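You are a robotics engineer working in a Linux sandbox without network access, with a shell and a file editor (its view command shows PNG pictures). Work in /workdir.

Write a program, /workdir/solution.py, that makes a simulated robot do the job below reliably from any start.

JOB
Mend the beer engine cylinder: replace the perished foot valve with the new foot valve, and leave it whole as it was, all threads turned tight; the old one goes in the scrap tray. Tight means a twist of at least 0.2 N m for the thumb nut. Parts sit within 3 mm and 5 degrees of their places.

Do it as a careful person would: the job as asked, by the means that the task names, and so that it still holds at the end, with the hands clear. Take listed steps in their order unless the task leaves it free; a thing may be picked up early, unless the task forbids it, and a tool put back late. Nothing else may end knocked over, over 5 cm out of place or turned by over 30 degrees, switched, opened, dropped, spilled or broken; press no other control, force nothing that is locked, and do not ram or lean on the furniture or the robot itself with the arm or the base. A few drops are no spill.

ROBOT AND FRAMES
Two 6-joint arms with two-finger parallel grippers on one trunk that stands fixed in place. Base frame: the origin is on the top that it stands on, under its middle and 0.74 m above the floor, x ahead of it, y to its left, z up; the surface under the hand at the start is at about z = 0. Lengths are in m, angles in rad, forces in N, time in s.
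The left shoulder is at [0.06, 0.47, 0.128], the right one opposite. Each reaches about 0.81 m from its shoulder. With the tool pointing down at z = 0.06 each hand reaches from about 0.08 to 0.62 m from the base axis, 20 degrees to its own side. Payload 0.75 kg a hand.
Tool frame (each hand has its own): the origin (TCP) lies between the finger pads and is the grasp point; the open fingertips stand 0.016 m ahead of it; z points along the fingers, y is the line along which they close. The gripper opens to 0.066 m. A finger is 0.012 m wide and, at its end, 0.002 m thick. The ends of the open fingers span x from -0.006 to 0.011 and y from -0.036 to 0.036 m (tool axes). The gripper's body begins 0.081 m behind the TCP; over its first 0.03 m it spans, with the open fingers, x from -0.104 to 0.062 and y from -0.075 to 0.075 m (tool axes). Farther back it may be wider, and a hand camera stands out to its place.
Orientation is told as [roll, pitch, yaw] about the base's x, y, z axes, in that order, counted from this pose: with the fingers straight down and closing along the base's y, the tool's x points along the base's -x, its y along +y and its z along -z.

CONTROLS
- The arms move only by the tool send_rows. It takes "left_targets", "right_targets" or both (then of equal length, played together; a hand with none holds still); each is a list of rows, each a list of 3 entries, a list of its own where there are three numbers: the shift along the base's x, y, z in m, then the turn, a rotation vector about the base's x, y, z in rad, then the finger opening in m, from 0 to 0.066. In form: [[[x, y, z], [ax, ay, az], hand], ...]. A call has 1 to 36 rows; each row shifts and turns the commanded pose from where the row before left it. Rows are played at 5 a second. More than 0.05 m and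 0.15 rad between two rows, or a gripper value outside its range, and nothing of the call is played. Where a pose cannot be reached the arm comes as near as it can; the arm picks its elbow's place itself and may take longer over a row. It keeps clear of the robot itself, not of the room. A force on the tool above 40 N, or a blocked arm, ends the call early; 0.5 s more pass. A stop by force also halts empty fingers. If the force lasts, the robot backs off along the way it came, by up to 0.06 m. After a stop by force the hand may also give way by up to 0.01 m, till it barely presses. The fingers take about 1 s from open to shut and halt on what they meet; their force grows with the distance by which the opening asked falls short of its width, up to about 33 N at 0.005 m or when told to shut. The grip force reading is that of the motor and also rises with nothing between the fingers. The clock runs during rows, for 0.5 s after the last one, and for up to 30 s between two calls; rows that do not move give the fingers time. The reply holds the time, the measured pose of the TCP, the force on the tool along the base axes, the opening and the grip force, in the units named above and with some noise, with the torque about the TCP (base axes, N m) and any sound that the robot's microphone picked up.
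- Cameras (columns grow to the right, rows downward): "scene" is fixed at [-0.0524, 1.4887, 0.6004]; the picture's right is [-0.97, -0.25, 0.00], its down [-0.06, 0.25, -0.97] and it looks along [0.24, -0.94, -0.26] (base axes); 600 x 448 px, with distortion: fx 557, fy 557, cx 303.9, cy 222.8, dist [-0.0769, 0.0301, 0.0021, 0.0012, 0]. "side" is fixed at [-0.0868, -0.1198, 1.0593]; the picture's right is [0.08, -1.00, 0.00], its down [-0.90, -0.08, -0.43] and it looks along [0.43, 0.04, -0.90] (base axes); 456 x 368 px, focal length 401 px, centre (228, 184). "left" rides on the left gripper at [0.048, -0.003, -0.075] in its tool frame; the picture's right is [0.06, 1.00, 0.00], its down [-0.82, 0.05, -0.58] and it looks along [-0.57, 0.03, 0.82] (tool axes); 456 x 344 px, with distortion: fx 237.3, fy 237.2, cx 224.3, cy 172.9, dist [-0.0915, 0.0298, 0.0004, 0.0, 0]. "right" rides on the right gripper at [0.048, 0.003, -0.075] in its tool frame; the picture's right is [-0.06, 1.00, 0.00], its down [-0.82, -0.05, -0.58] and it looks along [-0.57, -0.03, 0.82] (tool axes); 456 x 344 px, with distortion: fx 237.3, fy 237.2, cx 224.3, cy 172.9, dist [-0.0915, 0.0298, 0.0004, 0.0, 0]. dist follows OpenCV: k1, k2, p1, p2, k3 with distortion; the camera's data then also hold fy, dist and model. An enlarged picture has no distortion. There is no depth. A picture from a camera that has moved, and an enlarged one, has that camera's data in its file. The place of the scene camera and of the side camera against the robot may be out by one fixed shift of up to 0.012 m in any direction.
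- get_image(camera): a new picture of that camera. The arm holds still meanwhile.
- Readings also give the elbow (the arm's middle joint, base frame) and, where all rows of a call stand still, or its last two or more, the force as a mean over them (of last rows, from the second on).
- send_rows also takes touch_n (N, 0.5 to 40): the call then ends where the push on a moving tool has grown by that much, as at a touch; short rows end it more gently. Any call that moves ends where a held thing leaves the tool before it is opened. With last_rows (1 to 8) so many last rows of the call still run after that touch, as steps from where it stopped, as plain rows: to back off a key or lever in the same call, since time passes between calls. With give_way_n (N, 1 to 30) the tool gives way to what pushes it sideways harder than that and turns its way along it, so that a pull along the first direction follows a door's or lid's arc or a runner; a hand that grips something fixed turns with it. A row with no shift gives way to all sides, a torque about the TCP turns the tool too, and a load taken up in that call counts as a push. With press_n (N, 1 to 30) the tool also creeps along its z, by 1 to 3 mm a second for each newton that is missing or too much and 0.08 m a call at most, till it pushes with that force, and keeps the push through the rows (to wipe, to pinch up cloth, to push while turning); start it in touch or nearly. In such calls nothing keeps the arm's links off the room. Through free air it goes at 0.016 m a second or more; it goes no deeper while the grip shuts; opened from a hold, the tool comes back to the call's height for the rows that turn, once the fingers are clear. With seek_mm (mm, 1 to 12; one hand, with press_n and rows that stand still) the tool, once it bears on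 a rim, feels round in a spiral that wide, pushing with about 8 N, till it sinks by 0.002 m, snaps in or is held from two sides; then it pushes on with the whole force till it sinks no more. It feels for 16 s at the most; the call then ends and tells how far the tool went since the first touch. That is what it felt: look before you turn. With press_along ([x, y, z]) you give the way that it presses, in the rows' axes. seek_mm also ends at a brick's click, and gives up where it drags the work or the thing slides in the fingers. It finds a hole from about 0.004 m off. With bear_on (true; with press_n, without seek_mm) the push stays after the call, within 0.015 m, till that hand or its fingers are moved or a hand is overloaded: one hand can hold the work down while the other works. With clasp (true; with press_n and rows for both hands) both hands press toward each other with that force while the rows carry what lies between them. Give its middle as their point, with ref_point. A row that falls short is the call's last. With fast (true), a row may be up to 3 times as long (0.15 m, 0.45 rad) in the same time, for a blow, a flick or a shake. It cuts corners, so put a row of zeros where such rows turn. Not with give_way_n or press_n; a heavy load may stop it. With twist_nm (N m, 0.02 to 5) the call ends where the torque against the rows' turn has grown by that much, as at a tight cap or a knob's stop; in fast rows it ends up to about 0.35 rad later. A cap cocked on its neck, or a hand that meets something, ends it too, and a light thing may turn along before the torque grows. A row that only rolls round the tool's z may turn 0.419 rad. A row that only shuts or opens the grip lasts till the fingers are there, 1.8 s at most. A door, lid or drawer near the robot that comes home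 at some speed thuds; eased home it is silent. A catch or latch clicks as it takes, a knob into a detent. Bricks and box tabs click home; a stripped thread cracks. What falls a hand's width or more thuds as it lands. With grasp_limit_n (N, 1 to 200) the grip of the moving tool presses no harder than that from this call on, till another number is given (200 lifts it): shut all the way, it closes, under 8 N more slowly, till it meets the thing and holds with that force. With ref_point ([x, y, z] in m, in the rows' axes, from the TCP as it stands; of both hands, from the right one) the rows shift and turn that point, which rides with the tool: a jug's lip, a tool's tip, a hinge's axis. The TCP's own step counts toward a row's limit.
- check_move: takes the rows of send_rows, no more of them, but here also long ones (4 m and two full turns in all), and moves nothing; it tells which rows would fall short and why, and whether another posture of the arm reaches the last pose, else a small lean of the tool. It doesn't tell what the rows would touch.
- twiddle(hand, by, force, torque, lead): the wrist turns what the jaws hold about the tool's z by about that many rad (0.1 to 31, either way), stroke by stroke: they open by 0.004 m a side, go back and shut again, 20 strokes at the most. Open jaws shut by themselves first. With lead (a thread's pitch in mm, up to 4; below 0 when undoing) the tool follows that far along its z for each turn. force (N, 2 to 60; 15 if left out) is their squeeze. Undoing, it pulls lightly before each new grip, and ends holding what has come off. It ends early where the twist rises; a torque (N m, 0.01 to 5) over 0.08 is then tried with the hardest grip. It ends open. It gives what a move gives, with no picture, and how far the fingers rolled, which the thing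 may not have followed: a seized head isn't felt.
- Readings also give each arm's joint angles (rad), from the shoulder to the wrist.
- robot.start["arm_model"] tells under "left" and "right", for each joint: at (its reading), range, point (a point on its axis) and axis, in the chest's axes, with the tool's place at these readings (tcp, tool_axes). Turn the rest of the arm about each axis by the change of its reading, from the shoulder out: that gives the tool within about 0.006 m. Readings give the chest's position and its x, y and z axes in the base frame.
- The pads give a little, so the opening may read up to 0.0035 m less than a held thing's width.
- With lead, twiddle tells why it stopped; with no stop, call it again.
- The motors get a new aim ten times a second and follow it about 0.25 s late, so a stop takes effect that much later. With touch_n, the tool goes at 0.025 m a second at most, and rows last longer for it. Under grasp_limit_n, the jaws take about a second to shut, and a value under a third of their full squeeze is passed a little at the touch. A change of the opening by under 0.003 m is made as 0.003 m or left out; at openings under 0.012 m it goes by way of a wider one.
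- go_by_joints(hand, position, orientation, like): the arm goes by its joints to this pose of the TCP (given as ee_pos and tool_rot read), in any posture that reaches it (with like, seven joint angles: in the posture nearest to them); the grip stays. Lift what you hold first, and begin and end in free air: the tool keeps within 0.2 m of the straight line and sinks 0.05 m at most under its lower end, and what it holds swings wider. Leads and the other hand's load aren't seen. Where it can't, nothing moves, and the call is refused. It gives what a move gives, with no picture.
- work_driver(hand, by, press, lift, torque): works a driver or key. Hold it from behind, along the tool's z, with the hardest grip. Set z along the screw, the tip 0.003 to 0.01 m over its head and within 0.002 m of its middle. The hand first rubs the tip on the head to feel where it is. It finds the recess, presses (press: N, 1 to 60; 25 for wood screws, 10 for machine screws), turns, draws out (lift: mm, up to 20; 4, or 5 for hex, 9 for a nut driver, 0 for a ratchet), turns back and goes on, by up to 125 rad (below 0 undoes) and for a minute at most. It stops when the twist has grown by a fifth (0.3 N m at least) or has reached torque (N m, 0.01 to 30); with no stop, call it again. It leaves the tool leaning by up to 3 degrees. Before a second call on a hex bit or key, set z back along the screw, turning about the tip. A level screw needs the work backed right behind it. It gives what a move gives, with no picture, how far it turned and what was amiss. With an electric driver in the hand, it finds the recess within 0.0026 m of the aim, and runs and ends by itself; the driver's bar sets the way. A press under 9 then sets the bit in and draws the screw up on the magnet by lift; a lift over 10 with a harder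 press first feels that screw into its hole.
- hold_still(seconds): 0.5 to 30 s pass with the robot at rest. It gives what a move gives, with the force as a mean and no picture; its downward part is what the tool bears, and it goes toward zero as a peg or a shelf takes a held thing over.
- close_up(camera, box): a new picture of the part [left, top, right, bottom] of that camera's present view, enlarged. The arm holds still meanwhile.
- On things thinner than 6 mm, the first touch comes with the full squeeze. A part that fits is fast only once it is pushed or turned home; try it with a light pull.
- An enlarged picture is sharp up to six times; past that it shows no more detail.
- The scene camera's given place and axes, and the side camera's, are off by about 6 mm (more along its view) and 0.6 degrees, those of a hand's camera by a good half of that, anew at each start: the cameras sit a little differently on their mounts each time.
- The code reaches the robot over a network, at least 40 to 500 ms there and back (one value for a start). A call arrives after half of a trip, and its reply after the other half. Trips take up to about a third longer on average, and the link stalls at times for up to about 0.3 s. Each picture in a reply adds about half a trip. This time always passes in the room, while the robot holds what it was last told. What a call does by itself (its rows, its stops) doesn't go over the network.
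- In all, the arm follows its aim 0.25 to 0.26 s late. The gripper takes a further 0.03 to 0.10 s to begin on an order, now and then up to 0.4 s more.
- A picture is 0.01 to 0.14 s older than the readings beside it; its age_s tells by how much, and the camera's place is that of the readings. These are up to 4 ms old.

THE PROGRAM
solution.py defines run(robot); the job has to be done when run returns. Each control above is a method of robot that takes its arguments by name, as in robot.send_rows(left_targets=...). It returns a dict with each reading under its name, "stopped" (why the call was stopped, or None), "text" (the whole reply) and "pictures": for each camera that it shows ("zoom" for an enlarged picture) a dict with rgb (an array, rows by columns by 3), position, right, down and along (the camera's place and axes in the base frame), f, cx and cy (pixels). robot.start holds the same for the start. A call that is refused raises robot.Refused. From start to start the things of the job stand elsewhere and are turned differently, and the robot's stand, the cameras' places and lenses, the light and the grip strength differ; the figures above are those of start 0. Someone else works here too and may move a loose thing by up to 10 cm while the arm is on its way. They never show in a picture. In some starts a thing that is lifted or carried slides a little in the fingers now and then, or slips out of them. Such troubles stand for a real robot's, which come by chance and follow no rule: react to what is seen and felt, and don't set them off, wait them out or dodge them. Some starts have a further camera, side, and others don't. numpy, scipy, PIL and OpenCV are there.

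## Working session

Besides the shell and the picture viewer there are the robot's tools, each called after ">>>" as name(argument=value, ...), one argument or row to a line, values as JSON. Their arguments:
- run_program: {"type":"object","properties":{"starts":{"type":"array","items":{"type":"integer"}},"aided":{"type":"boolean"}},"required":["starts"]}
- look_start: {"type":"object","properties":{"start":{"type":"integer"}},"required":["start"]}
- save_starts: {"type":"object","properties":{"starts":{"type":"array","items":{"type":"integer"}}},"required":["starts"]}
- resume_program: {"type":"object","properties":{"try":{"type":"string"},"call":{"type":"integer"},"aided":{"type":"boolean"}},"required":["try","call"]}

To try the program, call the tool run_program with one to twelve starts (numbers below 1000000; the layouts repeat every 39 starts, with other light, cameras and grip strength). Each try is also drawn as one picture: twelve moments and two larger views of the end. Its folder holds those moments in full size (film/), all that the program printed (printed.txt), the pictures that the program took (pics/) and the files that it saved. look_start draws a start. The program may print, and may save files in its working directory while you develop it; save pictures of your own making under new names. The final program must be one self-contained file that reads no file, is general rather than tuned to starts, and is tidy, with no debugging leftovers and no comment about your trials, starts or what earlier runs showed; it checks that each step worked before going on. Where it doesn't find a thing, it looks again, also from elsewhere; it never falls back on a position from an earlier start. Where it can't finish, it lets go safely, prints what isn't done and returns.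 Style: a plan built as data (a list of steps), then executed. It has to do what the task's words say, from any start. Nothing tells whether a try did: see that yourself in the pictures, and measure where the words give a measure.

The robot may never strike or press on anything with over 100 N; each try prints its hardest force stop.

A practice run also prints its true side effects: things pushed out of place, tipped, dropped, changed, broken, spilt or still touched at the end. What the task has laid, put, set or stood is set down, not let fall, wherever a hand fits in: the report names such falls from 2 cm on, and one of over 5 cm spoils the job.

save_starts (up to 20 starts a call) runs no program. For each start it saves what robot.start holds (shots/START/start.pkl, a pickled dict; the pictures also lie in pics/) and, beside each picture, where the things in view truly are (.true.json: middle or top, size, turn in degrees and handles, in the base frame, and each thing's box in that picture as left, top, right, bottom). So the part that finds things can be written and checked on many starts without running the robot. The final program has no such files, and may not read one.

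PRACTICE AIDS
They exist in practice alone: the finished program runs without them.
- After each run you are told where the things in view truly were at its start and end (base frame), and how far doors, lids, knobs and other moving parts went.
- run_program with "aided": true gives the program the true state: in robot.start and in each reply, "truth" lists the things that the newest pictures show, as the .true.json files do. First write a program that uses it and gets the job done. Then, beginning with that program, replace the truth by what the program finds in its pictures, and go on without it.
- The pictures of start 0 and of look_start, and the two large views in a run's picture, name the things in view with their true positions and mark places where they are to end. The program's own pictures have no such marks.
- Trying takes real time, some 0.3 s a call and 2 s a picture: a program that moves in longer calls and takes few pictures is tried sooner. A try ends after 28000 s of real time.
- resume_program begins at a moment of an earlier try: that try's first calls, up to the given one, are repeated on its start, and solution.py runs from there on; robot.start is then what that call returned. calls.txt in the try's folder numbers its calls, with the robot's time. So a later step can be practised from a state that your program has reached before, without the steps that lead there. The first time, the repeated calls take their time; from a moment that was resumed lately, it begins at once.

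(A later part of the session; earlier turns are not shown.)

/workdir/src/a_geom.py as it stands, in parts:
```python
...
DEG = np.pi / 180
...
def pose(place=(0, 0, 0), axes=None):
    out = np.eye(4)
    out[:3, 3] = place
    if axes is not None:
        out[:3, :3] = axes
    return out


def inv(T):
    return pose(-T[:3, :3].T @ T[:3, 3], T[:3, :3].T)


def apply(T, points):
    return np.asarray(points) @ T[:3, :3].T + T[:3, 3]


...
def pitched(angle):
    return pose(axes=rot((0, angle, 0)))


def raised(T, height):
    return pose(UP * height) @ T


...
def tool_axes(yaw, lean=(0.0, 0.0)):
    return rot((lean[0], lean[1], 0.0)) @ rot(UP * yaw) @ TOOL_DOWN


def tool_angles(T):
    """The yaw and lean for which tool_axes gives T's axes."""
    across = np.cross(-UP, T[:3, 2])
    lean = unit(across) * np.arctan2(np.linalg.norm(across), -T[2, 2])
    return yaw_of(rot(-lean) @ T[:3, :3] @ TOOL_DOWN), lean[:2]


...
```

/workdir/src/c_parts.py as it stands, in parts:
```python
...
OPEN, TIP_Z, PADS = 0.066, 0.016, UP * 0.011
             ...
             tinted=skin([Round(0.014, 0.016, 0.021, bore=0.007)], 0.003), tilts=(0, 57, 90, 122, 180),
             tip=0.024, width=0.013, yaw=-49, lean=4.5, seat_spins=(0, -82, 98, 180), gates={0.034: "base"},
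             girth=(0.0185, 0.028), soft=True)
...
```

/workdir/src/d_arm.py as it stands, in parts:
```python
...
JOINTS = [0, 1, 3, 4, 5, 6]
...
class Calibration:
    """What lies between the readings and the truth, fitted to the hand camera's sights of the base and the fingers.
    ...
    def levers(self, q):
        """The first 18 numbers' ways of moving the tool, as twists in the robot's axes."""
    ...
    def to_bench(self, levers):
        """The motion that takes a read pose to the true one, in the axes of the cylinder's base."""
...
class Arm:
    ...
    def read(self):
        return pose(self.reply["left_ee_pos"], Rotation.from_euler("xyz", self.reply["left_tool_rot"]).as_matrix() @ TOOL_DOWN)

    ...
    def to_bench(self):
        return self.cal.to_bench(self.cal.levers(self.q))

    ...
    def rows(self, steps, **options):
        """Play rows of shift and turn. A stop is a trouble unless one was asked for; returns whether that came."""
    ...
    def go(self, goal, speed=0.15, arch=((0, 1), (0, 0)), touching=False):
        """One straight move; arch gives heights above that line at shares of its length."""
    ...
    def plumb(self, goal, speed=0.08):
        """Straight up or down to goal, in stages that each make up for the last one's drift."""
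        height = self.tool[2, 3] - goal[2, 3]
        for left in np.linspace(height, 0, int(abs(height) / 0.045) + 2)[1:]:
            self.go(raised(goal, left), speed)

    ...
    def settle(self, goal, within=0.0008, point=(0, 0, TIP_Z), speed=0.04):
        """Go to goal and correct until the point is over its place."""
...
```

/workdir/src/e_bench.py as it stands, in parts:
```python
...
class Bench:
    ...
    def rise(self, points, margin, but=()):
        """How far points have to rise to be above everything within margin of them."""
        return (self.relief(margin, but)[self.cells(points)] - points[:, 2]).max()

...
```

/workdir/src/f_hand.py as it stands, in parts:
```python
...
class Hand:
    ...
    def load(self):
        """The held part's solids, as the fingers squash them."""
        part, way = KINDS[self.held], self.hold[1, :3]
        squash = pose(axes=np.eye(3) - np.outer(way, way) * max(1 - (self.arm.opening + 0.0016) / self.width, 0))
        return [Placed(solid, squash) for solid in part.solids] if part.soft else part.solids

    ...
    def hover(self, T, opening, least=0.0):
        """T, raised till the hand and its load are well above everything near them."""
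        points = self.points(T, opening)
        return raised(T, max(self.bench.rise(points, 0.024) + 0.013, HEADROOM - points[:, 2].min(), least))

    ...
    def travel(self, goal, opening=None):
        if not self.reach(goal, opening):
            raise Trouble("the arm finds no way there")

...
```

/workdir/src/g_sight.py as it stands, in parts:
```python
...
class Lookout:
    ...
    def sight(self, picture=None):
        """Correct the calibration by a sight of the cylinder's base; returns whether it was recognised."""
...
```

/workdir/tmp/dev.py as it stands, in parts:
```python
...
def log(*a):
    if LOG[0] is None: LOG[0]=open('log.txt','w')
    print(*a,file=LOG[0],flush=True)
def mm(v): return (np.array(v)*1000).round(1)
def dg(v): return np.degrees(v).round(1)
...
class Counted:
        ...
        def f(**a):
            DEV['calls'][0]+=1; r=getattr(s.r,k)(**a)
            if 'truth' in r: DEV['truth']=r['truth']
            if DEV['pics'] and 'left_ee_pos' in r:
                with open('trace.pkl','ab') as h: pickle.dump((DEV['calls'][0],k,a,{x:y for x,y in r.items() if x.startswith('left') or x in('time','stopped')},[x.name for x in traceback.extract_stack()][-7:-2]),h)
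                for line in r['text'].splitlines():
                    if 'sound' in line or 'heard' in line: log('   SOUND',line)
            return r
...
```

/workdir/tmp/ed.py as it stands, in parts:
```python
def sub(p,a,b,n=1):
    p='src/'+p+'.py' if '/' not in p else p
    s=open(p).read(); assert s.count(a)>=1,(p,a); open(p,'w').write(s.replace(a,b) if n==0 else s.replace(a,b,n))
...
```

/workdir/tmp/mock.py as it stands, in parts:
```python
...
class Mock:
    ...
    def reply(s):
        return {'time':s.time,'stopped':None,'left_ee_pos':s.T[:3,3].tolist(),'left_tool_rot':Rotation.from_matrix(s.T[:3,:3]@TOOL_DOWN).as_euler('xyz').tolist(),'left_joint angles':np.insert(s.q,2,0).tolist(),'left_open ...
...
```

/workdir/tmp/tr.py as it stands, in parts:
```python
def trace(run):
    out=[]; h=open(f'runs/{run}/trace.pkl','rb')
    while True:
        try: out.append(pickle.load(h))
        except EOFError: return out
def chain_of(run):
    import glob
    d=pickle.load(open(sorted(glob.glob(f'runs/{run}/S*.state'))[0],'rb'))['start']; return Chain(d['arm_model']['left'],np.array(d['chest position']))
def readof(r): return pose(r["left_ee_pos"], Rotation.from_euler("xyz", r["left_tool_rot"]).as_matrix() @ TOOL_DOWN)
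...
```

```bash
cd /workdir && ls tmp | head -100; cat tmp/mk.sh tmp/lib.sh tmp/final.sh tmp/lg.sh tmp/ed.py; cat tmp/dev*.py | head -220; ls runs | tail -20
```

```text
_lib.py
cmp.py
dev.py
dev0.py
dims.py
e1.py
e10.py
e11.py
e12.py
e13.py
e14.py
e15.py
e2.py
e3.py
e4.py
e5.py
e6.py
e7.py
e8.py
e9.py
ed.py
final.sh
lg.sh
lib.sh
m.png
mA.txt
mB.txt
mk.sh
mock.py
mock0.png
mock1.png
mock11.png
mock21.png
mock25.png
mock30.png
mont.py
o_barrel0.png
o_cage0.png
o_cage1.png
o_cover0.png
o_cover1.png
o_nut0.png
o_nut1.png
o_piston0.png
o_piston1.png
o_valve0.png
o_valve1.png
plot.py
poses.pkl
s1.py
summ.py
t1.py
t10.py
t11.py
t12.py
t13.py
t14.py
t15.py
t16.py
t17.py
t18.py
t19.py
t2.py
t20.py
t21.py
t22.py
t23.py
t3.py
t4.py
t5.py
t6.py
t7.py
t8.py
t9.py
topview.py
tr.py
vis.py
xlib.py
# dev build: sh tmp/mk.sh 'python lines appended'
( cat src/*.py | grep -v '#F$'; cat tmp/dev.py; echo "$1"; [ -n "$2" ] && cat $2 ) > solution.py; python3 -m py_compile solution.py
( cat src/*.py | grep -v '#F$'; cat tmp/dev.py; echo "import sys; sys.path.insert(0,'/workdir/tmp'); LOG[0]=sys.stdout; DEV['pics']=False; from mont import mont"; cat $1 ) > tmp/_lib$$.py; f=tmp/_lib$$.py; shift; python3 $f "$@"; rm $f
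cat src/*.py | grep -v '#D$' | sed 's/  #F$//' > solution.py; python3 -m py_compile solution.py
# compact log: sh tmp/lg.sh run fromstep tostep
sed -n "/STEP $2 /,/STEP $3 /p" runs/$1/log.txt | grep -v "shut on .*nut\|glance\|^      \[" | sed 's/  */ /g; s/\[ /[/g; s/ \]/]/g; s/ cpu.*//' | cut -c1-150
def sub(p,a,b,n=1):
    p='src/'+p+'.py' if '/' not in p else p
    s=open(p).read(); assert s.count(a)>=1,(p,a); open(p,'w').write(s.replace(a,b) if n==0 else s.replace(a,b,n))
def cut(p,a,z,b):
    p='src/'+p+'.py' if '/' not in p else p
    s=open(p).read(); i=s.index(a); j=s.index(z,i) if z else len(s); open(p,'w').write(s[:i]+b+s[j:])
import pickle, os, time, traceback
np.set_printoptions(precision=4,suppress=True,linewidth=170)
LOG=[None]; DEV={'n':0,'pics':True}
def log(*a):
    if LOG[0] is None: LOG[0]=open('log.txt','w')
    print(*a,file=LOG[0],flush=True)
def mm(v): return (np.array(v)*1000).round(1)
def dg(v): return np.degrees(v).round(1)
def overlay(view,items,others=(),scale=1.0):
    im=cv2.resize(np.ascontiguousarray(view.rgb[:,:,::-1]),None,fx=scale,fy=scale,interpolation=cv2.INTER_CUBIC)
    for k,(solids,T) in enumerate(items):
        P,t=outline(view,solids,T,list(others),6.0)
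        for u in view.project(apply(T,P)) if len(P) else []:
            cv2.circle(im,tuple(((u+0.5)*scale-0.5).round().astype(int)),1,[(0,255,0),(255,0,255),(255,255,0),(0,0,255)][k%4],-1)
    return im
def plainview(view): return {a:b for a,b in view.__dict__.items() if a not in('slopes','tint')}
def loadview(path):
    d,k=pickle.load(open(path,'rb')); v=object.__new__(View); v.__dict__.update(d); v.slopes={}; return v,k
def dev_fit(tag,view,solids,T0,fit,others,tool=None,camera=None):
    DEV['n']+=1; n=f"{DEV['n']:03d}_{tag.replace(' ','_')}"
    if tool is not None: st=step_between(inv(T0)@tool,inv(fit.T)@tool); where=''
    elif camera is not None: st=gap_between(camera@T0,camera@fit.T); P=camera@fit.T; where=f'at {mm(P[:3,3])} tilt {dg(tilt_of(P))} yaw {dg(yaw_of(P))}'
    else: st=step_between(T0,fit.T); where=''
    log(f'  [{n}] share {fit.share:.2f} n {fit.count} d {mm(st[:3])} {dg(st[3:])} {where}')
    if DEV['pics']:
        cv2.imwrite(n+'.jpg',overlay(view,[(solids,fit.T)],others))
        f=DEV.get('fitter')
        if f: pickle.dump((plainview(view),dict(T0=T0,T=fit.T,camera=camera,things=dict(f.bench.things),opening=f.arm.opening,mount=f.look.eye.mount,held=f.hand.held,hold=f.hand.hold,wood=f.look.wood,tool=f.arm.tool)),open(n+'.pkl','wb'))
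def bench_picture(b):
    im=np.dstack([b.bare*120]*3).astype(np.uint8); r=b.relief(); im[r>0]=np.c_[0*r[r>0],80+r[r>0].clip(0,.25)*700,255+0*r[r>0]]
    return cv2.resize(im[::-1,::-1][20:-40,30:-50],None,fx=1.5,fy=1.5,interpolation=cv2.INTER_NEAREST)
def dev_glance(look,view,camera):
    DEV['n']+=1; n=f"{DEV['n']:03d}_glance"; log(f'  [{n}]')
    if DEV['pics']:
        a=view.rgb[:,:,::-1]; m=bench_picture(look.bench); cv2.imwrite(n+'.jpg',np.hstack([a,cv2.resize(m,(m.shape[1]*a.shape[0]//m.shape[0],a.shape[0]))]))
        pickle.dump((plainview(view),dict(camera=camera,things=dict(look.bench.things),opening=look.arm.opening,mount=look.eye.mount,wood=look.wood,waist=look.arm.waist)),open(n+'.pkl','wb'))
def dev_show(f,tag,goal,point=(0,0,TIP_Z)):
    a=f.arm; r=a.reply
    log(f"   {tag} t={r['time']:.0f} off {mm(apply(a.tool,point)-apply(goal,point))} {dg(gap_between(goal,a.tool)[3:])} F {r['left_ft_force']} Tz {r['left_wrist_torque'][2]} o {mm(a.opening)} q5 {a.q[5]:.2f}")
def dev_truth(*keys): return [(t['name'],t['centre'][2],t['yaw'],t['tilt']) for t in DEV.get('truth',[]) if any(k in t['name'] for k in keys)]
def dev_trouble(f,t): log('TROUBLE',t,'t',f.arm.reply['time'],'call',DEV['calls'][0],'at',mm(f.arm.tool[:3,3]),[x.name+':'+str(x.lineno) for x in traceback.extract_tb(t.__traceback__)][1:])
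class Counted:
    def __init__(s,r,n): s.r=r; s.start=r.start; s.Refused=r.Refused; DEV['calls']=[n]
    def __getattr__(s,k):
        def f(**a):
            DEV['calls'][0]+=1; r=getattr(s.r,k)(**a)
            if 'truth' in r: DEV['truth']=r['truth']
            if DEV['pics'] and 'left_ee_pos' in r:
                with open('trace.pkl','ab') as h: pickle.dump((DEV['calls'][0],k,a,{x:y for x,y in r.items() if x.startswith('left') or x in('time','stopped')},[x.name for x in traceback.extract_stack()][-7:-2]),h)
                for line in r['text'].splitlines():
                    if 'sound' in line or 'heard' in line: log('   SOUND',line)
            return r
        return f
def save_state(f,name):
    a=f.arm; c=a.cal
    d=dict(start={k:v for k,v in DEV['start'].items() if k!='pictures'},lens=dict(DEV['start']['pictures']['left']),arm={k:getattr(a,k) for k in('asked','aim','play','lag','way')},cal=dict(x=c.x,cov=c.cov,guess=c.guess),
      sights=[(t,l,x.__dict__) for t,l,x in c.sights],fs=[(t,x.__dict__) for t,x in c.finger_sights],things=f.bench.things,bare=f.bench.bare,held=f.hand.held,hold=f.hand.hold,width=f.hand.width,
      wood=f.look.wood,whole=f.look.landmark is CYLINDER.solids,mounts=f.look.eye.mounts,calls=DEV['calls'][0],n=DEV['n'],extra={k:v for k,v in f.__dict__.items() if k not in('arm','bench','hand','look')})
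    pickle.dump(d,open(name,'wb'))
def dev_begin(robot):
    if not RESUME:
        DEV['start']=robot.start; f=DEV['fitter']=Fitter(Counted(robot,0)); return f,0
    d=pickle.load(open(f'/workdir/runs/{RESUME[0]}/S{RESUME[1]:02d}.state','rb')); r=Counted(robot,d['calls']); DEV['n']=d['n']
    r.start=DEV['start']={**d['start'],'pictures':{'left':d['lens']}}; f=DEV['fitter']=Fitter(r); a=f.arm
    a.__dict__.update(d['arm']); a.cal.__dict__.update(d['cal']); a.cal.sights=[(t,l,Fit(**x)) for t,l,x in d['sights']]; a.cal.finger_sights=[(t,Fit(**x)) for t,x in d['fs']]
    f.bench.things=d['things']; f.bench.bare=d['bare']; f.hand.held=d['held']; f.hand.hold=d['hold']; f.hand.width=d.get('width'); f.look.wood=d['wood']; f.look.eye.mounts=d['mounts']; f.__dict__.update(d['extra'])
    if not d['whole']: f.look.landmark=BASE.solids
    a.reply=robot.start
    if 'left_ee_pos' not in a.reply: a.call('hold_still',seconds=0.5)
    return f,RESUME[1]
def dev_step(f,number,purpose):
    log(f"STEP {number} {purpose} t={f.arm.reply['time']:.0f} call {DEV['calls'][0]} cpu {time.process_time():.0f}")
    if number and DEV['pics']: save_state(f,f'S{number:02d}.state')
    if number in HOOKS: return HOOKS[number](f)
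    return number==LAST
RESUME=None; LAST=99; HOOKS={}

import pickle
np.set_printoptions(precision=4,suppress=True,linewidth=170)
LOG=open('log.txt','w')
def log(*a): print(*a,file=LOG,flush=True)
def mm(v): return (np.array(v)*1000).round(1)
def dg(v): return np.degrees(v).round(1)
def show(arm,tag=''):
    r=arm.reply; T=inv(arm.cal.base)@arm.tool; y,l=tool_angles(T)
    log(f"{tag} t={r['time']:.0f} p={mm(T[:3,3])} yaw={dg(y)} lean={dg(l)} F={r['left_ft_force']} o={mm(arm.opening)} {r['stopped'] or ''}")
def extra(arm): log('   TEXT:',' | '.join(l for l in arm.reply['text'].split('\n') if not l.startswith(('left_','right_','chest','time'))))
def truth(r,W,only=("valve","barrel","piston","cover","nut")):
    for t in r.get('truth') or []:
        if any(w in t['name'] for w in only) and 'spindle' not in t['name'] and 'centre' in t: log('     ',t['name'],mm(apply(inv(W),t['centre'])),t['size'],'yaw',t['yaw'],'tilt',t['tilt'])
def peek(arm,name,P=None,half=0.08,cam='scene'):
    v=View(arm.robot.start['pictures'][cam] if cam in arm.robot.start.get('pictures',{}) and 'arm_model' in arm.robot.start else arm.start['pictures'][cam])
    P=apply(arm.tool,(0,0,0.02)) if P is None else P
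    c=apply(inv(v.told),P); u=v.project(c)[0]; w=half*v.f[0]/c[2]
    r=arm.robot.close_up(camera=cam,box=[int(max(0,u[0]-1.33*w)),int(max(0,u[1]-w)),int(min(v.width,u[0]+1.33*w)),int(min(v.height,u[1]+w))])
    cv2.imwrite(name+'.png',r['pictures']['zoom']['rgb'][:,:,::-1]); pickle.dump((r['pictures']['zoom'],r.get('truth')),open(name+'.pkl','wb')); return r
def overlay(view,items,others=(),scale=1.5):
    im=cv2.resize(np.ascontiguousarray(view.rgb[:,:,::-1]),None,fx=scale,fy=scale,interpolation=cv2.INTER_CUBIC)
    for k,(solids,T) in enumerate(items):
        P,t=outline(view,solids,T,list(others)+[it for j,it in enumerate(items) if j!=k])
        for u in view.project(apply(T,P)) if len(P) else []:
            cv2.circle(im,tuple(((u+0.5)*scale-0.5).round().astype(int)),1,[(0,255,0),(255,0,255),(255,255,0),(0,0,255)][k%4],-1)
    return im
def keepview(view,name,**k):
    cv2.imwrite(name+'.png',view.rgb[:,:,::-1]); d={a:b for a,b in view.__dict__.items() if a not in('slopes','hand')}; pickle.dump((d,k),open(name+'.pkl','wb'))
def moved(solids,T):
    import copy
    out=[]
    for s in solids:
        if isinstance(s,Round): out.append(Round(s.radius,s.z0+T[2,3],s.z1+T[2,3],s.bore,s.at+T[:2,3],s.drawn))
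        else: out.append(Convex(apply(T,s.corners),s.lines))
    return out
def whole(names): return BASE+[s for n in names for s in moved(SHAPES[n.split()[0]],SEATS[n])]
def sight(arm,eye,names,tag,others=()):
    cal=arm.cal; M=whole(names)
    pts=apply(cal.base,[(x,y,z) for x,y,z in [(a*.045,b*.078,0) for a in(-1,1) for b in(-1,1)]+[(0,b*.063,.18) for b in(-1,1)]])
    v=eye.picture(pts,25 if len(cal.sights)<2 else 8)
    T,J=cal.expect(v.told,v.levers); o=[v.hand]+[(s,inv(eye.mount)@H) for s,H in others]
    f=locate(v,M,T,J@cal.cov@J.T+cal.wobble(T,2),o)
    st=step_between(inv(T)@inv(eye.mount),inv(f.T)@inv(eye.mount))
    log(tag,'sight share',round(f.share,2),f.count,'tool surprise',mm(st[:3]),dg(st[3:]))
    cv2.imwrite(tag+'_o.png',overlay(v,[(M,f.T)],o))
    if f.share>0.4: cal.sights.append((v.told,v.levers,f)); cal.solve()
    keepview(eye.placed(v),tag,base=cal.base,mount=eye.mount,opening=arm.opening)
    return v
def fingercal(arm,eye,tag):
    cal=arm.cal
    v=eye.picture(apply(arm.tool,[(0.01,s*(arm.opening/2+0.008),z) for s in(-1,1) for z in (0.016,-0.012)]),15)
    T=inv(eye.mount); A=adjoint(inv(T))
    f=locate(v,fingers(arm.opening),T,A@cal.cov[cal.MOUNT,cal.MOUNT]@A.T+cal.wobble(T,.5))
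    log(tag,'fingers',round(f.share,2),f.count,mm(step_between(T,f.T)[:3]),dg(step_between(T,f.T)[3:]))
    cv2.imwrite(tag+'_o.png',overlay(v,[(fingers(arm.opening),f.T)]))
    cal.finger_sights.append((eye.nominal,f)); cal.solve()
def look_pose(target,R,dist,lean=18):
    return pose(np.array(target)-R@(np.array([0.048,-0.003,-0.075])+dist*np.array([-np.sin(lean*DEG),0,np.cos(lean*DEG)])),R)
def at(arm,x,y,z,yaw,lean=(0,0)): return arm.cal.base@pose((x,y,z),tool_axes(yaw*DEG,np.array(lean)*DEG))
def save_state(arm,eye,name,**k):
    r=arm.robot; arm.robot=None
    sl=[(eye.lens,eye.lens.slopes)]; eye.lens.slopes={}
    def plain(o):
        if isinstance(o,(Arm,Eye,Chain,Calibration,View,Fit)): return {'__c':type(o).__name__,**{a:plain(b) for a,b in o.__dict__.items() if a not in('arm',)}}
        if isinstance(o,(list,tuple)): return type(o)(plain(x) for x in o)
        return o
    pickle.dump((plain(arm),plain(eye),k),open(name+'.state','wb')); arm.robot=r; log('STATE',name,'time',arm.reply['time'])
def load_state(robot,path):
    def real(o):
        if isinstance(o,dict) and '__c' in o:
            x=object.__new__(globals()[o['__c']]); x.__dict__.update({a:real(b) for a,b in o.items() if a!='__c'}); return x
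        if isinstance(o,(list,tuple)): return type(o)(real(x) for x in o)
        return o
    a,e,k=pickle.load(open(path,'rb')); arm,eye=real(a),real(e); arm.robot=robot; eye.arm=arm
    return arm,eye,k
def begin(robot):
    arm=Arm(robot); eye=Eye(arm); cal=arm.cal; arm.start={'pictures':{k:dict(v) for k,v in robot.start['pictures'].items()}}
    t={t['name']:t for t in robot.start['truth'] if 'centre' in t}['top cover']
    cal.guess=standing(*t['centre'][:2],0,(t['yaw']+90)*DEG); arm.W=cal.guess.copy()
    names=list(SEATS); c=apply(cal.base,(0,0,0.05))
    for k,(yaw,pitch,d) in enumerate([(-45,-5,0.34),(20,-12,0.32),(-50,-22,0.31),(-110,-10,0.33)]):
        G=look_pose(c,rot(UP*yaw*DEG)@rot((0,pitch*DEG,0))@TOOL_DOWN,d); arm.go(G); sight(arm,eye,names,f's{k}')
        if k==2: arm.grip(0.035); arm.go(G@pose((0.12,0,-0.08))); fingercal(arm,eye,'fc'); arm.asked=OPEN
    log('cal',dg(cal.x[:10]),mm(cal.x[13:16]),mm(cal.x[18:21]),dg(cal.x[21:24]),mm(cal.x[24:26]),dg(cal.x[26]))
    return arm,eye
def yawnow(arm): return dg(tool_angles(inv(arm.cal.base)@arm.tool)[0])
def crude_take(arm,G,opening,up,tag):
    top=G.copy(); top[2,3]=max(0.25,arm.tool[2,3]); here=arm.tool; here[2,3]=top[2,3]; arm.asked=opening
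    arm.go(here); arm.go(top); arm.settle(pose((0,0,0.03))@G,0.001); arm.settle(G,0.0007,speed=0.05); show(arm,tag+' at')
    arm.grip(0); show(arm,'shut'); 
    for i in range(3): arm.rows([np.r_[0,0,0.003,0,0,0]]*2+[np.zeros(6)]*2); log('    pull',mm(arm.tool[2,3]),arm.force.round(1))
    arm.go(pose((0,0,up))@G,0.06); show(arm,'lifted'); arm.call('hold_still',seconds=0.6); log('    mean',arm.force)
def crude_put(arm,xy,z,yaw,opening,tag):
    G=pose((*xy,z),rot(UP*(yaw*DEG-tool_angles(arm.tool)[0]))@arm.tool[:3,:3]); top=G.copy(); top[2,3]=arm.tool[2,3]
    arm.go(top); arm.go(pose((0,0,0.012))@G); arm.go(pose((0,0,0.006))@G,0.05); arm.go(pose((0,0,-0.004))@G,0.02); show(arm,tag+' down')
    arm.grip(opening); show(arm,'let go'); top[2,3]=max(0.22,z+0.06); arm.go(top); return G
def shoot(arm,eye,c,half,yaw,pitch,d,tag,hz=None):
    hz=half if hz is None else hz
    G=look_pose(c,rot(UP*yaw*DEG)@rot((0,pitch*DEG,0))@TOOL_DOWN,d)
    if not arm.reaches(G): log('no reach',tag); return
    h=max(0.27,G[2,3]); a=arm.tool; a[2,3]=max(a[2,3],h); b=G.copy(); b[2,3]=h
    arm.go(a); arm.go(b); arm.go(G)
    v=eye.picture(np.array(c)+np.array([(x*half,y*half,z*hz) for x in(-1,1) for y in(-1,1) for z in (-1,1)]),3); keepview(v,tag,base=arm.cal.base,c=c)
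def loadview(path):
    d,k=pickle.load(open(path,'rb')); v=object.__new__(View); v.__dict__.update(d); v.slopes={}; return v,k
022_start0
023_start0
024_start0
025_start0
026_start1
027_start0
027_start1
028_start1
028_start2
028_start3
028_start4
029_start1
030_start0
030_start11
030_start13
030_start19
030_start2
030_start3
030_start4
030_start5
```

```bash
cd /workdir && cat tmp/tr.py; for s in 2 5 13; do echo == $s; grep -n "STOP" runs/030_start$s/log.txt | cut -c1-260 | head -8; done
```

```text
def trace(run):
    out=[]; h=open(f'runs/{run}/trace.pkl','rb')
    while True:
        try: out.append(pickle.load(h))
        except EOFError: return out
def chain_of(run):
    import glob
    d=pickle.load(open(sorted(glob.glob(f'runs/{run}/S*.state'))[0],'rb'))['start']; return Chain(d['arm_model']['left'],np.array(d['chest position']))
def readof(r): return pose(r["left_ee_pos"], Rotation.from_euler("xyz", r["left_tool_rot"]).as_matrix() @ TOOL_DOWN)
def joints(run):
    ch=chain_of(run); cmd=None; rows=[]
    for n,k,a,r,st in trace(run):
        if k=='go_by_joints': cmd=readof({'left_ee_pos':a['position'],'left_tool_rot':a['orientation']})
        elif k=='send_rows' and cmd is not None:
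            for s,t,o in a['left_targets']: cmd=pose(cmd[:3,3]+s,rot(t)@cmd[:3,:3])
            if r['stopped']: cmd=readof(r)
        if cmd is not None and k in('send_rows','go_by_joints'):
            q=np.array(r['left_joint angles'])[JOINTS]; J=ch.jacobian(q); read=readof(r)
            qq=q+np.linalg.solve(J,gap_between(ch.frames(q)[2],read))
            rows.append((n,len(a.get('left_targets',[])),qq,np.linalg.solve(J,gap_between(read,cmd)),st,r))
    return rows
== 2
138:   STOP stopped in row 1 (left hand): the force on the tool passed its limit at 43 N (the readings are from after the stop); the commanded pose is now the measured one
147:   STOP stopped in row 3 (left hand): the force on the tool passed its limit at 54 N (the readings are from after the stop); the commanded pose is now the measured one
189:   STOP stopped in row 3 (left hand): the force on the tool passed its limit at 40 N (the readings are from after the stop); the commanded pose is now the measured one
232:   STOP stopped in row 2 (left hand): the force on the tool passed its limit at 46 N (the readings are from after the stop); the commanded pose is now the measured one
248:   STOP stopped in row 2 (left hand): the force on the tool passed its limit at 44 N (the readings are from after the stop); the commanded pose is now the measured one
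410:   STOP stopped in row 13 (left hand): the torque grew by the amount asked; the commanded pose is now the measured one
415:   STOP stopped in row 6 (left hand): the torque grew by the amount asked; the commanded pose is now the measured one
420:   STOP stopped in row 34 (left hand): the torque grew by the amount asked; the commanded pose is now the measured one
== 5
256:   STOP stopped in row 2 (left hand): the force on the tool passed its limit at 49 N (the readings are from after the stop); the commanded pose is now the measured one
267:   STOP stopped in row 2 (left hand): the force on the tool passed its limit at 44 N (the readings are from after the stop); the commanded pose is now the measured one
285:   STOP stopped in row 3 (left hand): the force on the tool passed its limit at 48 N (the readings are from after the stop); the commanded pose is now the measured one
305:   STOP stopped in row 1 (left hand): the force on the tool passed its limit at 40 N (the readings are from after the stop); the commanded pose is now the measured one
== 13
41:   STOP stopped in row 3 (left hand): the held thing left the tool; the commanded pose is now the measured one
50:   STOP stopped in row 6 (left hand): the held thing left the tool; the commanded pose is now the measured one
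156:   STOP stopped in row 3 (left hand): the force on the tool passed its limit at 48 N (the readings are from after the stop); the commanded pose is now the measured one
378:   STOP stopped in row 28 (left hand): the torque grew by the amount asked; the commanded pose is now the measured one
383:   STOP stopped in row 4 (left hand): the torque grew by the amount asked; the commanded pose is now the measured one
388:   STOP stopped in row 11 (left hand): the torque grew by the amount asked; the commanded pose is now the measured one
393:   STOP stopped in row 4 (left hand): the torque grew by the amount asked; the commanded pose is now the measured one
```

```bash
cd /workdir && cat > tmp/t24.py <<'E'
exec(open('tmp/tr.py').read())
import glob
def cal_of(run,step):
    d=pickle.load(open(f'runs/{run}/S{step:02d}.state','rb')); c=Calibration(chain_of(run)); c.__dict__.update(d['cal']); return c,d
for run in sys.argv[1:]:
    c,d=cal_of(run,8); c7,d7=cal_of(run,7)
    last=[pickle.load(open(f,'rb'))['calls'] for f in sorted(glob.glob(f'runs/{run}/S11.state'))] or [1e9]
    print('==',run)
    for n,k,a,r,st in trace(run):
        if not d7['calls']<n<=last[0]: continue
        q=np.array(r['left_joint angles'])[JOINTS]; E=c.to_bench(c.levers(q)); T=E@readof(r)
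        if np.hypot(*T[:2,3])>0.03 or T[2,3]>0.14: continue
        F=E[:3,:3]@r['left_ft_force']; M=E[:3,:3]@r['left_wrist_torque']
        y,l=tool_angles(T)
        print(n,st[-3][:7],mm(T[:3,3]),dg(y),dg(l),'o',mm(r['left_opening']),'F',F.round(0),'M',M.round(2),'STOP' if r['stopped'] else '')
E
sh tmp/lib.sh tmp/t24.py 030_start2 | sed 's/  */ /g; s/\[ /[/g; s/ \]/]/g' | head -90
```

```text
== 030_start2
256 plumb [-2. -0.2 124.4] -49.3 [-3.6 -3.] o 56.8 F [0. 1. 0.] M [0.05 0.04 -0.] 
257 plumb [-1.2 -0.5 88.3] -49.3 [-3.4 -3.] o 56.8 F [0. -1. 2.] M [0.08 0.07 -0.02] 
258 settle [2. -1.5 67.6] -49.0 [-3.8 -3.6] o 56.8 F [1. -4. 3.] M [0.56 0.25 -0.13] 
259 settle [2. -1.4 67.2] -48.9 [-3.7 -3.5] o 56.8 F [6. -9. 6.] M [1.17 0.61 -0.34] 
260 settle [1.2 -1.6 67.] -49.4 [-3.9 -3.3] o 56.8 F [9. -10. 5.] M [0.86 0.73 -0.36] 
261 settle [1.2 -1.7 67.2] -49.4 [-3.9 -3.3] o 56.8 F [14. -17. 4.] M [1.52 1.24 -0.62] 
262 settle [1.1 -1.6 67.2] -49.5 [-3.9 -3.3] o 56.8 F [18. -19. -1.] M [1.87 1.55 -0.96] 
263 settle [0.8 -1.1 66.9] -49.5 [-3.6 -3.2] o 56.8 F [21. -22. -5.] M [2.08 1.82 -1.15] 
264 settle [0.8 -1.1 66.9] -49.5 [-3.6 -3.2] o 56.8 F [25. -25. -6.] M [2.17 2.31 -1.37] 
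265 settle [0.6 -1.6 67.2] -49.4 [-3.8 -2.9] o 56.8 F [-1. -0. 0.] M [-0.01 -0.03 -0.02] STOP
266 plumb [0. -0.5 106.9] -49.6 [-3.3 -2.7] o 56.8 F [-1. 1. -3.] M [0.01 -0.07 -0.02] 
275 plumb [-1.2 0.8 125.4] -49.3 [-3.8 -3.3] o 56.8 F [-0. -0. 1.] M [0.01 0.04 -0.03] 
276 plumb [-0.7 0. 87.5] -48.9 [-3.3 -3.] o 56.8 F [1. 0. 1.] M [0.01 0.01 -0.02] 
277 settle [0.6 -1.6 67.3] -49.5 [-3.7 -3.5] o 56.8 F [2. -3. 3.] M [0.4 0.17 -0.08] 
278 settle [0.7 -1.7 67.2] -49.4 [-3.7 -3.5] o 56.8 F [5. -8. 3.] M [0.79 0.49 -0.27] 
279 settle [0.7 -2. 67.3] -49.2 [-3.8 -3.4] o 56.8 F [9. -16. -1.] M [1.49 0.79 -0.45] 
280 settle [0.7 -2. 67.3] -49.2 [-3.8 -3.4] o 56.8 F [13. -19. 0.] M [1.69 1.04 -0.53] 
281 settle [0.6 -1.9 67.3] -49.2 [-3.8 -3.3] o 56.8 F [14. -25. -7.] M [2.04 1.26 -0.8] 
282 settle [0.2 -1.2 67.] -49.3 [-3.4 -3.1] o 56.8 F [18. -26. -8.] M [1.98 1.78 -0.89] 
283 settle [0. -0.8 66.7] -49.5 [-3.1 -3.2] o 56.8 F [19. -28. -8.] M [2.2 1.96 -1.06] 
284 settle [0. -0.7 66.7] -49.6 [-3.1 -3.1] o 56.8 F [20. -28. -8.] M [2.18 2.04 -1.19] 
285 shut [0. -0.7 66.7] -49.4 [-3. -3.1] o 37.6 F [20. -26. -2.] M [2.04 2.09 -1.22] 
286 take [-0.2 -2.3 68.8] -49.2 [-3.2 -3.1] o 37.6 F [1. -1. -0.] M [0.05 0.01 0.07] STOP
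287 free_ha [-0. -2.4 68.8] -49.3 [-3.3 -3.1] o 37.6 F [0. -0. 1.] M [0.11 0.04 -0.] 
288 plumb [-1.2 0.5 101.] -49.5 [-2.6 -2.8] o 37.6 F [0. -0. -1.] M [0. -0.04 0.03] 
306 plumb [0. -1.1 120.3] -48.8 [-3.3 -2.9] o 30.6 F [-0. -0. 2.] M [0.04 0.02 -0.06] 
307 plumb [2.3 -0.2 80.4] -48.4 [-3.5 -3.] o 30.6 F [0. -1. 2.] M [0.03 0.06 0.02] 
308 settle [2.1 0.2 79.7] -49.0 [-3.4 -3.] o 30.6 F [2. -6. 3.] M [0.65 0.19 -0.05] 
309 settle [2.1 0.3 79.6] -49.0 [-3.4 -3.] o 30.6 F [8. -8. -3.] M [0.64 0.88 -0.37] 
310 settle [2.1 0.4 79.6] -49.1 [-3.3 -3.1] o 30.6 F [10. -7. -7.] M [0.45 0.97 -0.48] 
311 settle [1.7 0.2 79.9] -48.9 [-3.3 -3.] o 30.6 F [11. -7. -6.] M [0.43 1.05 -0.6] 
312 settle [0.6 -0.2 80.3] -48.7 [-3.2 -2.8] o 30.6 F [11. -6. -6.] M [0.4 1.03 -0.5] 
313 settle [-4.8 -3.2 58.8] -49.3 [-3.2 -2.4] o 30.6 F [2. -1. 2.] M [0.19 0.06 -0.08] 
314 settle [-1.6 -1.9 57.4] -49.6 [-3.4 -2.6] o 30.6 F [-0. -1. 2.] M [0.05 0.05 0.05] 
315 settle [-0.1 -1.7 56.7] -49.1 [-3.5 -3.2] o 30.6 F [4. -6. -5.] M [0.41 0.49 -0.3] 
316 settle [-0.3 -1.3 57.5] -49.3 [-3.2 -3.] o 30.6 F [3. -7. -5.] M [0.48 0.36 -0.19] 
317 settle [-0.4 -0.8 58.2] -49.1 [-3. -2.8] o 30.6 F [2. -7. -5.] M [0.52 0.4 -0.19] 
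318 shut [-0.3 -0.7 58.3] -49.1 [-3. -2.8] o 9.5 F [1. -5. 0.] M [0.36 0.18 -0.12] 
319 take [-1.3 0.2 67.5] -48.7 [-2.2 -2.5] o 9.2 F [4. -6. -7.] M [0.2 0.18 -0.15] 
320 plumb [-2.5 1.2 108.7] -48.9 [-2. -2.3] o 9.2 F [-1. 1. -3.] M [-0. -0.05 -0.05] 
345 plumb [-2. 0.8 124.2] -49.9 [-3.8 -3.4] o 9.5 F [0. -1. 2.] M [0.01 0.02 -0.02] 
346 plumb [1.9 0.5 78.] -49.7 [-3.2 -3.1] o 9.5 F [2. -2. 3.] M [0.37 0.15 -0.11] 
349 settle [1. -0.4 75.8] -50.2 [-3.6 -2.9] o 9.5 F [3. -4. 4.] M [0.53 0.23 -0.13] 
350 settle [0.5 -0.2 75.7] -50.7 [-3.5 -2.8] o 9.5 F [7. -9. 2.] M [0.88 0.72 -0.35] 
351 settle [0.5 -0.2 75.7] -50.7 [-3.5 -2.8] o 9.5 F [11. -10. 4.] M [1.27 1.06 -0.64] 
352 settle [0.2 0.2 76.1] -50.5 [-3.5 -2.6] o 9.5 F [11. -10. 1.] M [1.09 1.07 -0.7] 
353 settle [0.3 0.2 76.1] -50.0 [-3.5 -2.5] o 9.5 F [12. -10. 1.] M [1.1 1.09 -0.75] 
354 settle [0. 0.2 76.1] -50.2 [-3.4 -2.4] o 9.5 F [13. -11. 0.] M [1.12 1.17 -0.69] 
355 enter [1.3 -0.6 75.6] -49.0 [-3.7 -2.8] o 9.5 F [10. -8. 6.] M [1.07 0.85 -0.42] 
356 enter [-0.4 -0.1 72.6] -50.6 [-3. -3.1] o 9.5 F [8. -8. 7.] M [0.99 0.79 -0.36] 
357 enter [-1.1 -0.9 69.4] -50.7 [-3.1 -3.] o 9.5 F [7. -10. 8.] M [1.39 0.41 -0.26] 
358 lower [-1. -1.6 58.8] -49.6 [-3.5 -2.9] o 9.5 F [8. -13. 9.] M [1.72 0.76 -0.35] 
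359 seat [-1.1 -1.7 57.] -49.6 [-3.5 -3.] o 9.5 F [7. -13. 10.] M [1.67 0.67 -0.39] 
360 seat [-1.1 -1.8 56.8] -49.6 [-3.5 -3.] o 9.5 F [7. -12. 10.] M [1.49 0.69 -0.36] 
361 let_go [-1.2 -1.7 56.] -49.7 [-3.5 -2.9] o 30.6 F [8. -13. 11.] M [1.75 0.81 -0.41] 
362 plumb [-4.8 -1.1 58.9] -50.3 [-2.8 -1.5] o 30.6 F [-0. 1. 1.] M [0.01 -0.01 -0.04] STOP
363 plumb [-6.8 1.1 100.2] -51.0 [-1.9 -0.9] o 30.6 F [0. -0. -2.] M [-0.03 -0.03 0.01] 
370 plumb [-0.7 -1. 117.9] -48.5 [-3.6 -3.] o 30.6 F [1. 0. 1.] M [0.01 0.05 -0.01] 
371 plumb [-2.8 -3.9 80.7] -50.0 [-3.6 -3.] o 30.6 F [1. -0. 1.] M [0. 0.04 0.07] 
372 settle [-4.3 -2.2 78.9] -49.8 [-3. -2.6] o 30.6 F [1. -1. 1.] M [0.06 0.01 -0.08] 
373 settle [-0.5 -1. 79.1] -48.8 [-3.4 -3.] o 30.6 F [-1. 1. -1.] M [0.04 0.01 0.01] 
374 settle [1. -4. 60.3] -49.4 [-4.1 -3.3] o 30.6 F [-0. -1. 2.] M [0.03 0.02 -0.] 
375 settle [-3. -2. 57.3] -49.6 [-3.2 -2.6] o 30.6 F [2. -0. 1.] M [0.11 0.08 -0.03] 
376 settle [-1.9 -1.6 57.1] -49.5 [-3.1 -2.9] o 30.6 F [-1. 1. -1.] M [0.02 -0. -0.05] 
377 settle [1.1 -2. 57.5] -48.7 [-3.3 -3.5] o 30.6 F [-1. 1. 0.] M [0.07 0.01 -0.02] 
378 settle [-1.1 -1.4 57.4] -49.4 [-3.1 -3.1] o 30.6 F [0. 1. -1.] M [0.07 0.05 -0.04] 
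379 settle [-0.4 -3.8 57.7] -48.7 [-3.8 -3.1] o 30.6 F [-0. 0. -0.] M [-0.02 -0.01 -0.05] 
380 settle [-0.8 -2.2 57.5] -48.7 [-3.3 -3.1] o 30.6 F [0. -0. 0.] M [-0.06 0. 0.07] 
381 shut [-0.7 -1.9 57.6] -48.8 [-3.2 -3.1] o 9.5 F [1. -1. 0.] M [0.15 0.17 -0.04] 
382 take [-0.9 -0.3 66.8] -48.7 [-2.3 -2.5] o 9.5 F [3. -2. -4.] M [-0.07 -0.14 0.07] 
383 plumb [-2.3 -1.4 106.5] -49.5 [-2.3 -2.6] o 9.5 F [0. 0. -3.] M [0.01 0. 0.04] 
389 plumb [-2.3 0.4 117.4] -48.9 [-2.8 -2.8] o 9.5 F [1. 0. 1.] M [0.03 0.04 -0.03] 
390 plumb [-1.1 -0.5 78.6] -49.6 [-3. -3.1] o 9.5 F [0. -3. 2.] M [0.17 0.08 -0.02] 
393 settle [-0.9 -0.1 78.1] -49.8 [-2.7 -3.2] o 9.5 F [1. -5. 1.] M [0.59 0.16 -0.14] 
394 settle [-0.7 -0.1 78.1] -49.6 [-2.7 -3.3] o 9.5 F [5. -7. 2.] M [0.82 0.69 -0.34] 
395 settle [-0.6 -0. 78.2] -49.6 [-2.7 -3.2] o 9.5 F [5. -8. 1.] M [0.91 0.53 -0.38] 
396 settle [-0.6 -0. 78.2] -49.5 [-2.6 -3.2] o 9.5 F [6. -7. 2.] M [0.87 0.81 -0.39] 
397 settle [-1.1 0.7 77.6] -49.5 [-2.1 -2.9] o 9.5 F [6. -6. 2.] M [0.86 0.55 -0.43] 
398 settle [-1.2 0.5 77.8] -49.3 [-2.4 -2.8] o 9.5 F [6. -5. 3.] M [0.73 0.59 -0.39] 
399 settle [-1.5 0.3 77.8] -49.3 [-2.4 -2.6] o 9.5 F [3. -2. 3.] M [0.45 0.38 -0.18] 
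400 settle [-2. -0.3 77.1] -49.4 [-2.6 -2.6] o 9.5 F [1. -2. 1.] M [0.19 0.06 -0.01] 
401 enter [-0.9 -0.9 74.5] -49.7 [-3.2 -3.] o 9.5 F [1. -3. 3.] M [0.34 0.15 0.01] 
402 enter [0.7 -0.9 73.3] -49.4 [-3.2 -3.7] o 9.5 F [4. -6. 3.] M [0.72 0.35 -0.19] 
403 enter [-1.3 -0.1 69.9] -50.2 [-2.6 -2.9] o 9.5 F [3. -4. 5.] M [0.28 0.03 -0.1] 
404 lower [-0.1 -1. 59.1] -49.0 [-3. -3.3] o 9.5 F [3. -6. 6.] M [0.89 0.43 -0.19] 
405 seat [-0.1 -1.1 58.6] -49.0 [-3. -3.3] o 9.5 F [5. -7. 6.] M [0.89 0.38 -0.18] 
406 let_go [-0.4 -1.2 58.2] -49.1 [-3. -3.3] o 30.6 F [4. -8. 6.] M [1.25 0.46 -0.18] 
407 plumb [-4.9 1. 77.5] -50.2 [-1.7 -1.6] o 30.6 F [7. -14. -10.] M [0.78 0.61 -0.42] 
408 plumb [0.8 4.6 132.7] -48.4 [-2.2 -3.3] o 30.6 F [-0. -1. -1.] M [-0. 0.02 -0.06] 
```

```bash
cd /workdir && cat > tmp/t25.py <<'E'
exec(open('tmp/tr.py').read())
import glob,os
def cal_of(run,step):
    d=pickle.load(open(f'runs/{run}/S{step:02d}.state','rb')); c=Calibration(chain_of(run)); c.__dict__.update(d['cal']); return c,d
for run in sorted(os.listdir('runs')):
    if not os.path.exists(f'runs/{run}/trace.pkl') or not os.path.exists(f'runs/{run}/S08.state') or not os.path.exists(f'runs/{run}/S07.state'): continue
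    if sys.argv[1:] and not any(run.startswith(a) for a in sys.argv[1:]): continue
    c,d=cal_of(run,8); c7,d7=cal_of(run,7)
    last=[pickle.load(open(f,'rb'))['calls'] for f in sorted(glob.glob(f'runs/{run}/S11.state'))] or [1e9]
    R=[]
    for n,k,a,r,st in trace(run):
        if not d7['calls']<n<=last[0]: continue
        q=np.array(r['left_joint angles'])[JOINTS]; E=c.to_bench(c.levers(q)); T=E@readof(r)
        if np.hypot(*T[:2,3])>0.02 or T[2,3]>0.078 or r['stopped']: continue
        F=readof(r)[:3,:3].T@r['left_ft_force']; M=readof(r)[:3,:3].T@r['left_wrist_torque']
        R.append(np.r_[n,mm(apply(inv(T),(0,.05,.177))),mm(apply(inv(T),(0,-.05,.177))),F,M])
    R=np.array(R)
    if not len(R): continue
    hit=np.hypot(R[:,10],R[:,11])>0.35
    print('==',run,len(R),'free: left x min',R[~hit,1].min() if (~hit).any() else None,'right x max',R[~hit,4].max() if (~hit).any() else None,'right y max',R[~hit,5].max() if (~hit).any() else None, 'left y min',R[~hit,2].min() if (~hit).any() else None)
    if hit.any(): print('   hits',hit.sum(),'left',R[hit,1:4].mean(0).round(1),R[hit,1].std().round(1),'right',R[hit,4:7].mean(0).round(1),'F',R[hit,7:10].mean(0).round(1),'M',R[hit,10:].mean(0).round(2))
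    for x in R[hit&(R[:,7]>-1)]: print('      odd',x.round(1))
E
sh tmp/lib.sh tmp/t25.py | sed 's/  */ /g; s/\[ /[/g; s/ \]/]/g'; ls runs/030_start2/film | head -20
```

```text
== 030_start0 5 free: left x min 27.7 right x max -43.8 right y max -31.8 left y min 32.3
== 030_start11 43 free: left x min 28.9 right x max -43.6 right y max -28.6 left y min 30.7
 hits 1 left [29.6 33.7 -101.2] 0.0 right [-45.7 -31.9 -96.3] F [-3.6 0.1 2.3] M [0.08 0.36 0.21]
== 030_start13 31 free: left x min 28.8 right x max -44.5 right y max -30.7 left y min 30.9
 hits 18 left [29.6 32.7 -111.5] 0.3 right [-45.5 -33.1 -105.7] F [-14.9 1.2 1.3] M [0.11 1.42 0.55]
== 030_start19 32 free: left x min 28.7 right x max -41.4 right y max -32.0 left y min 31.9
 hits 1 left [29.7 32.6 -103.] 0.0 right [-44.1 -34.7 -97.5] F [-6. -0.3 3.8] M [-0.02 0.38 0.12]
== 030_start2 93 free: left x min 28.9 right x max -43.5 right y max -27.4 left y min 33.0
 hits 64 left [30.1 33.4 -110.6] 0.5 right [-45.4 -31.9 -104.7] F [-15.5 -1.6 -1.8] M [-0.23 1.58 0.49]
== 030_start3 43 free: left x min 28.2 right x max -43.6 right y max -27.8 left y min 30.5
 hits 5 left [29.2 32.9 -111.1] 0.3 right [-46.3 -32.3 -105.2] F [-9.2 -1.6 0.2] M [-0.18 0.87 0.23]
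== 030_start4 41 free: left x min 29.0 right x max -41.9 right y max -32.6 left y min 31.4
 hits 10 left [28.9 31.9 -113.9] 0.3 right [-46.3 -33.6 -107.5] F [-17.8 3.2 3.9] M [0.29 1.5 0.61]
 odd [324. 28.3 32.2 -122.5 -47. -33.3 -117.1 -0.8 -1. -0.6 -0.2 0.3 0.1]
== 030_start5 61 free: left x min 28.2 right x max -42.3 right y max -30.8 left y min 28.7
 hits 38 left [29.7 31.7 -109.6] 0.5 right [-45.2 -34.2 -102.7] F [-15.8 -5.4 0.2] M [-0.48 1.59 0.37]
00_0s.png
01_45s.png
02_99s.png
03_149s.png
04_210s.png
05_298s.png
06_465s.png
07_638s.png
08_786s.png
09_919s.png
10_1136s.png
11_1264s.png
```

```bash
cd /workdir && cat > tmp/e16.py <<'E'
def probe(f):
    arm,hand=f.arm,f.hand
    def P(yaw,lean,z=0.060): return pose((0,0,z-TIP_Z),tool_axes(yaw*DEG))@pitched(-lean*DEG)@pose((-0.002,0,-TIP_Z))
    def say(tag):
        r=arm.reply; R=arm.read[:3,:3]; T=arm.tool; M=R.T@r['left_wrist_torque']
        log('PROBE',tag,'L',mm(apply(inv(T),(0,.05,.177))),'R',mm(apply(inv(T),(0,-.05,.177))),'F',(R.T@r['left_ft_force']).round(0),'M',M.round(2))
    for yaw,lean in ((-49,2.5),(-54,3.5),(-44,2)):
        G=P(yaw,lean)
        try:
            hand.travel(hand.hover(G,0.03),0.03); f.look.sight()
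            arm.plumb(raised(G,0.045)); f.look.sight(); arm.settle(raised(G,0.045),0.001); arm.go(raised(G,0.025),0.03); say('mid'); arm.go(G,0.02); arm.settle(G,0.001); say(f'yaw {yaw} in')
            for way in ((1,0,0),(-1,0,0),(0,1,0),(0,-1,0)):
                w=arm.read[:3,:3]@way; w[2]=0
                for k in range(14):
                    arm.rows([np.r_[w*0.002,0,0,0]])
                    if np.hypot(*arm.reply['left_wrist_torque'][:2])>0.6: break
                say(f'{way} {k}')
                arm.rows([np.r_[-w*0.002,0,0,0]]*(k+1)); arm.settle(G,0.001)
        except Trouble as t: log('PROBE trouble',t)
        arm.go(raised(arm.tool,0.06),0.03); hand.rise()
    return True
HOOKS[9]=probe
E
python3 - <<'E'
exec(open('tmp/ed.py').read())
sub('c_parts','lean=4.5','lean=2.7',0)
E
grep -n "lean=" src/c_parts.py; sh tmp/mk.sh 'LAST=99' tmp/e16.py
```

```text
106:             tip=0.024, width=0.013, yaw=-49, lean=2.7, seat_spins=(0, -82, 98, 180), gates={0.034: "base"},
110:            tip=0.016, width=0.039, yaw=-49, lean=2.7, seat_spins=(0, -82, 98, 180), gates={0.052: "base", 0.038: "base"})
```

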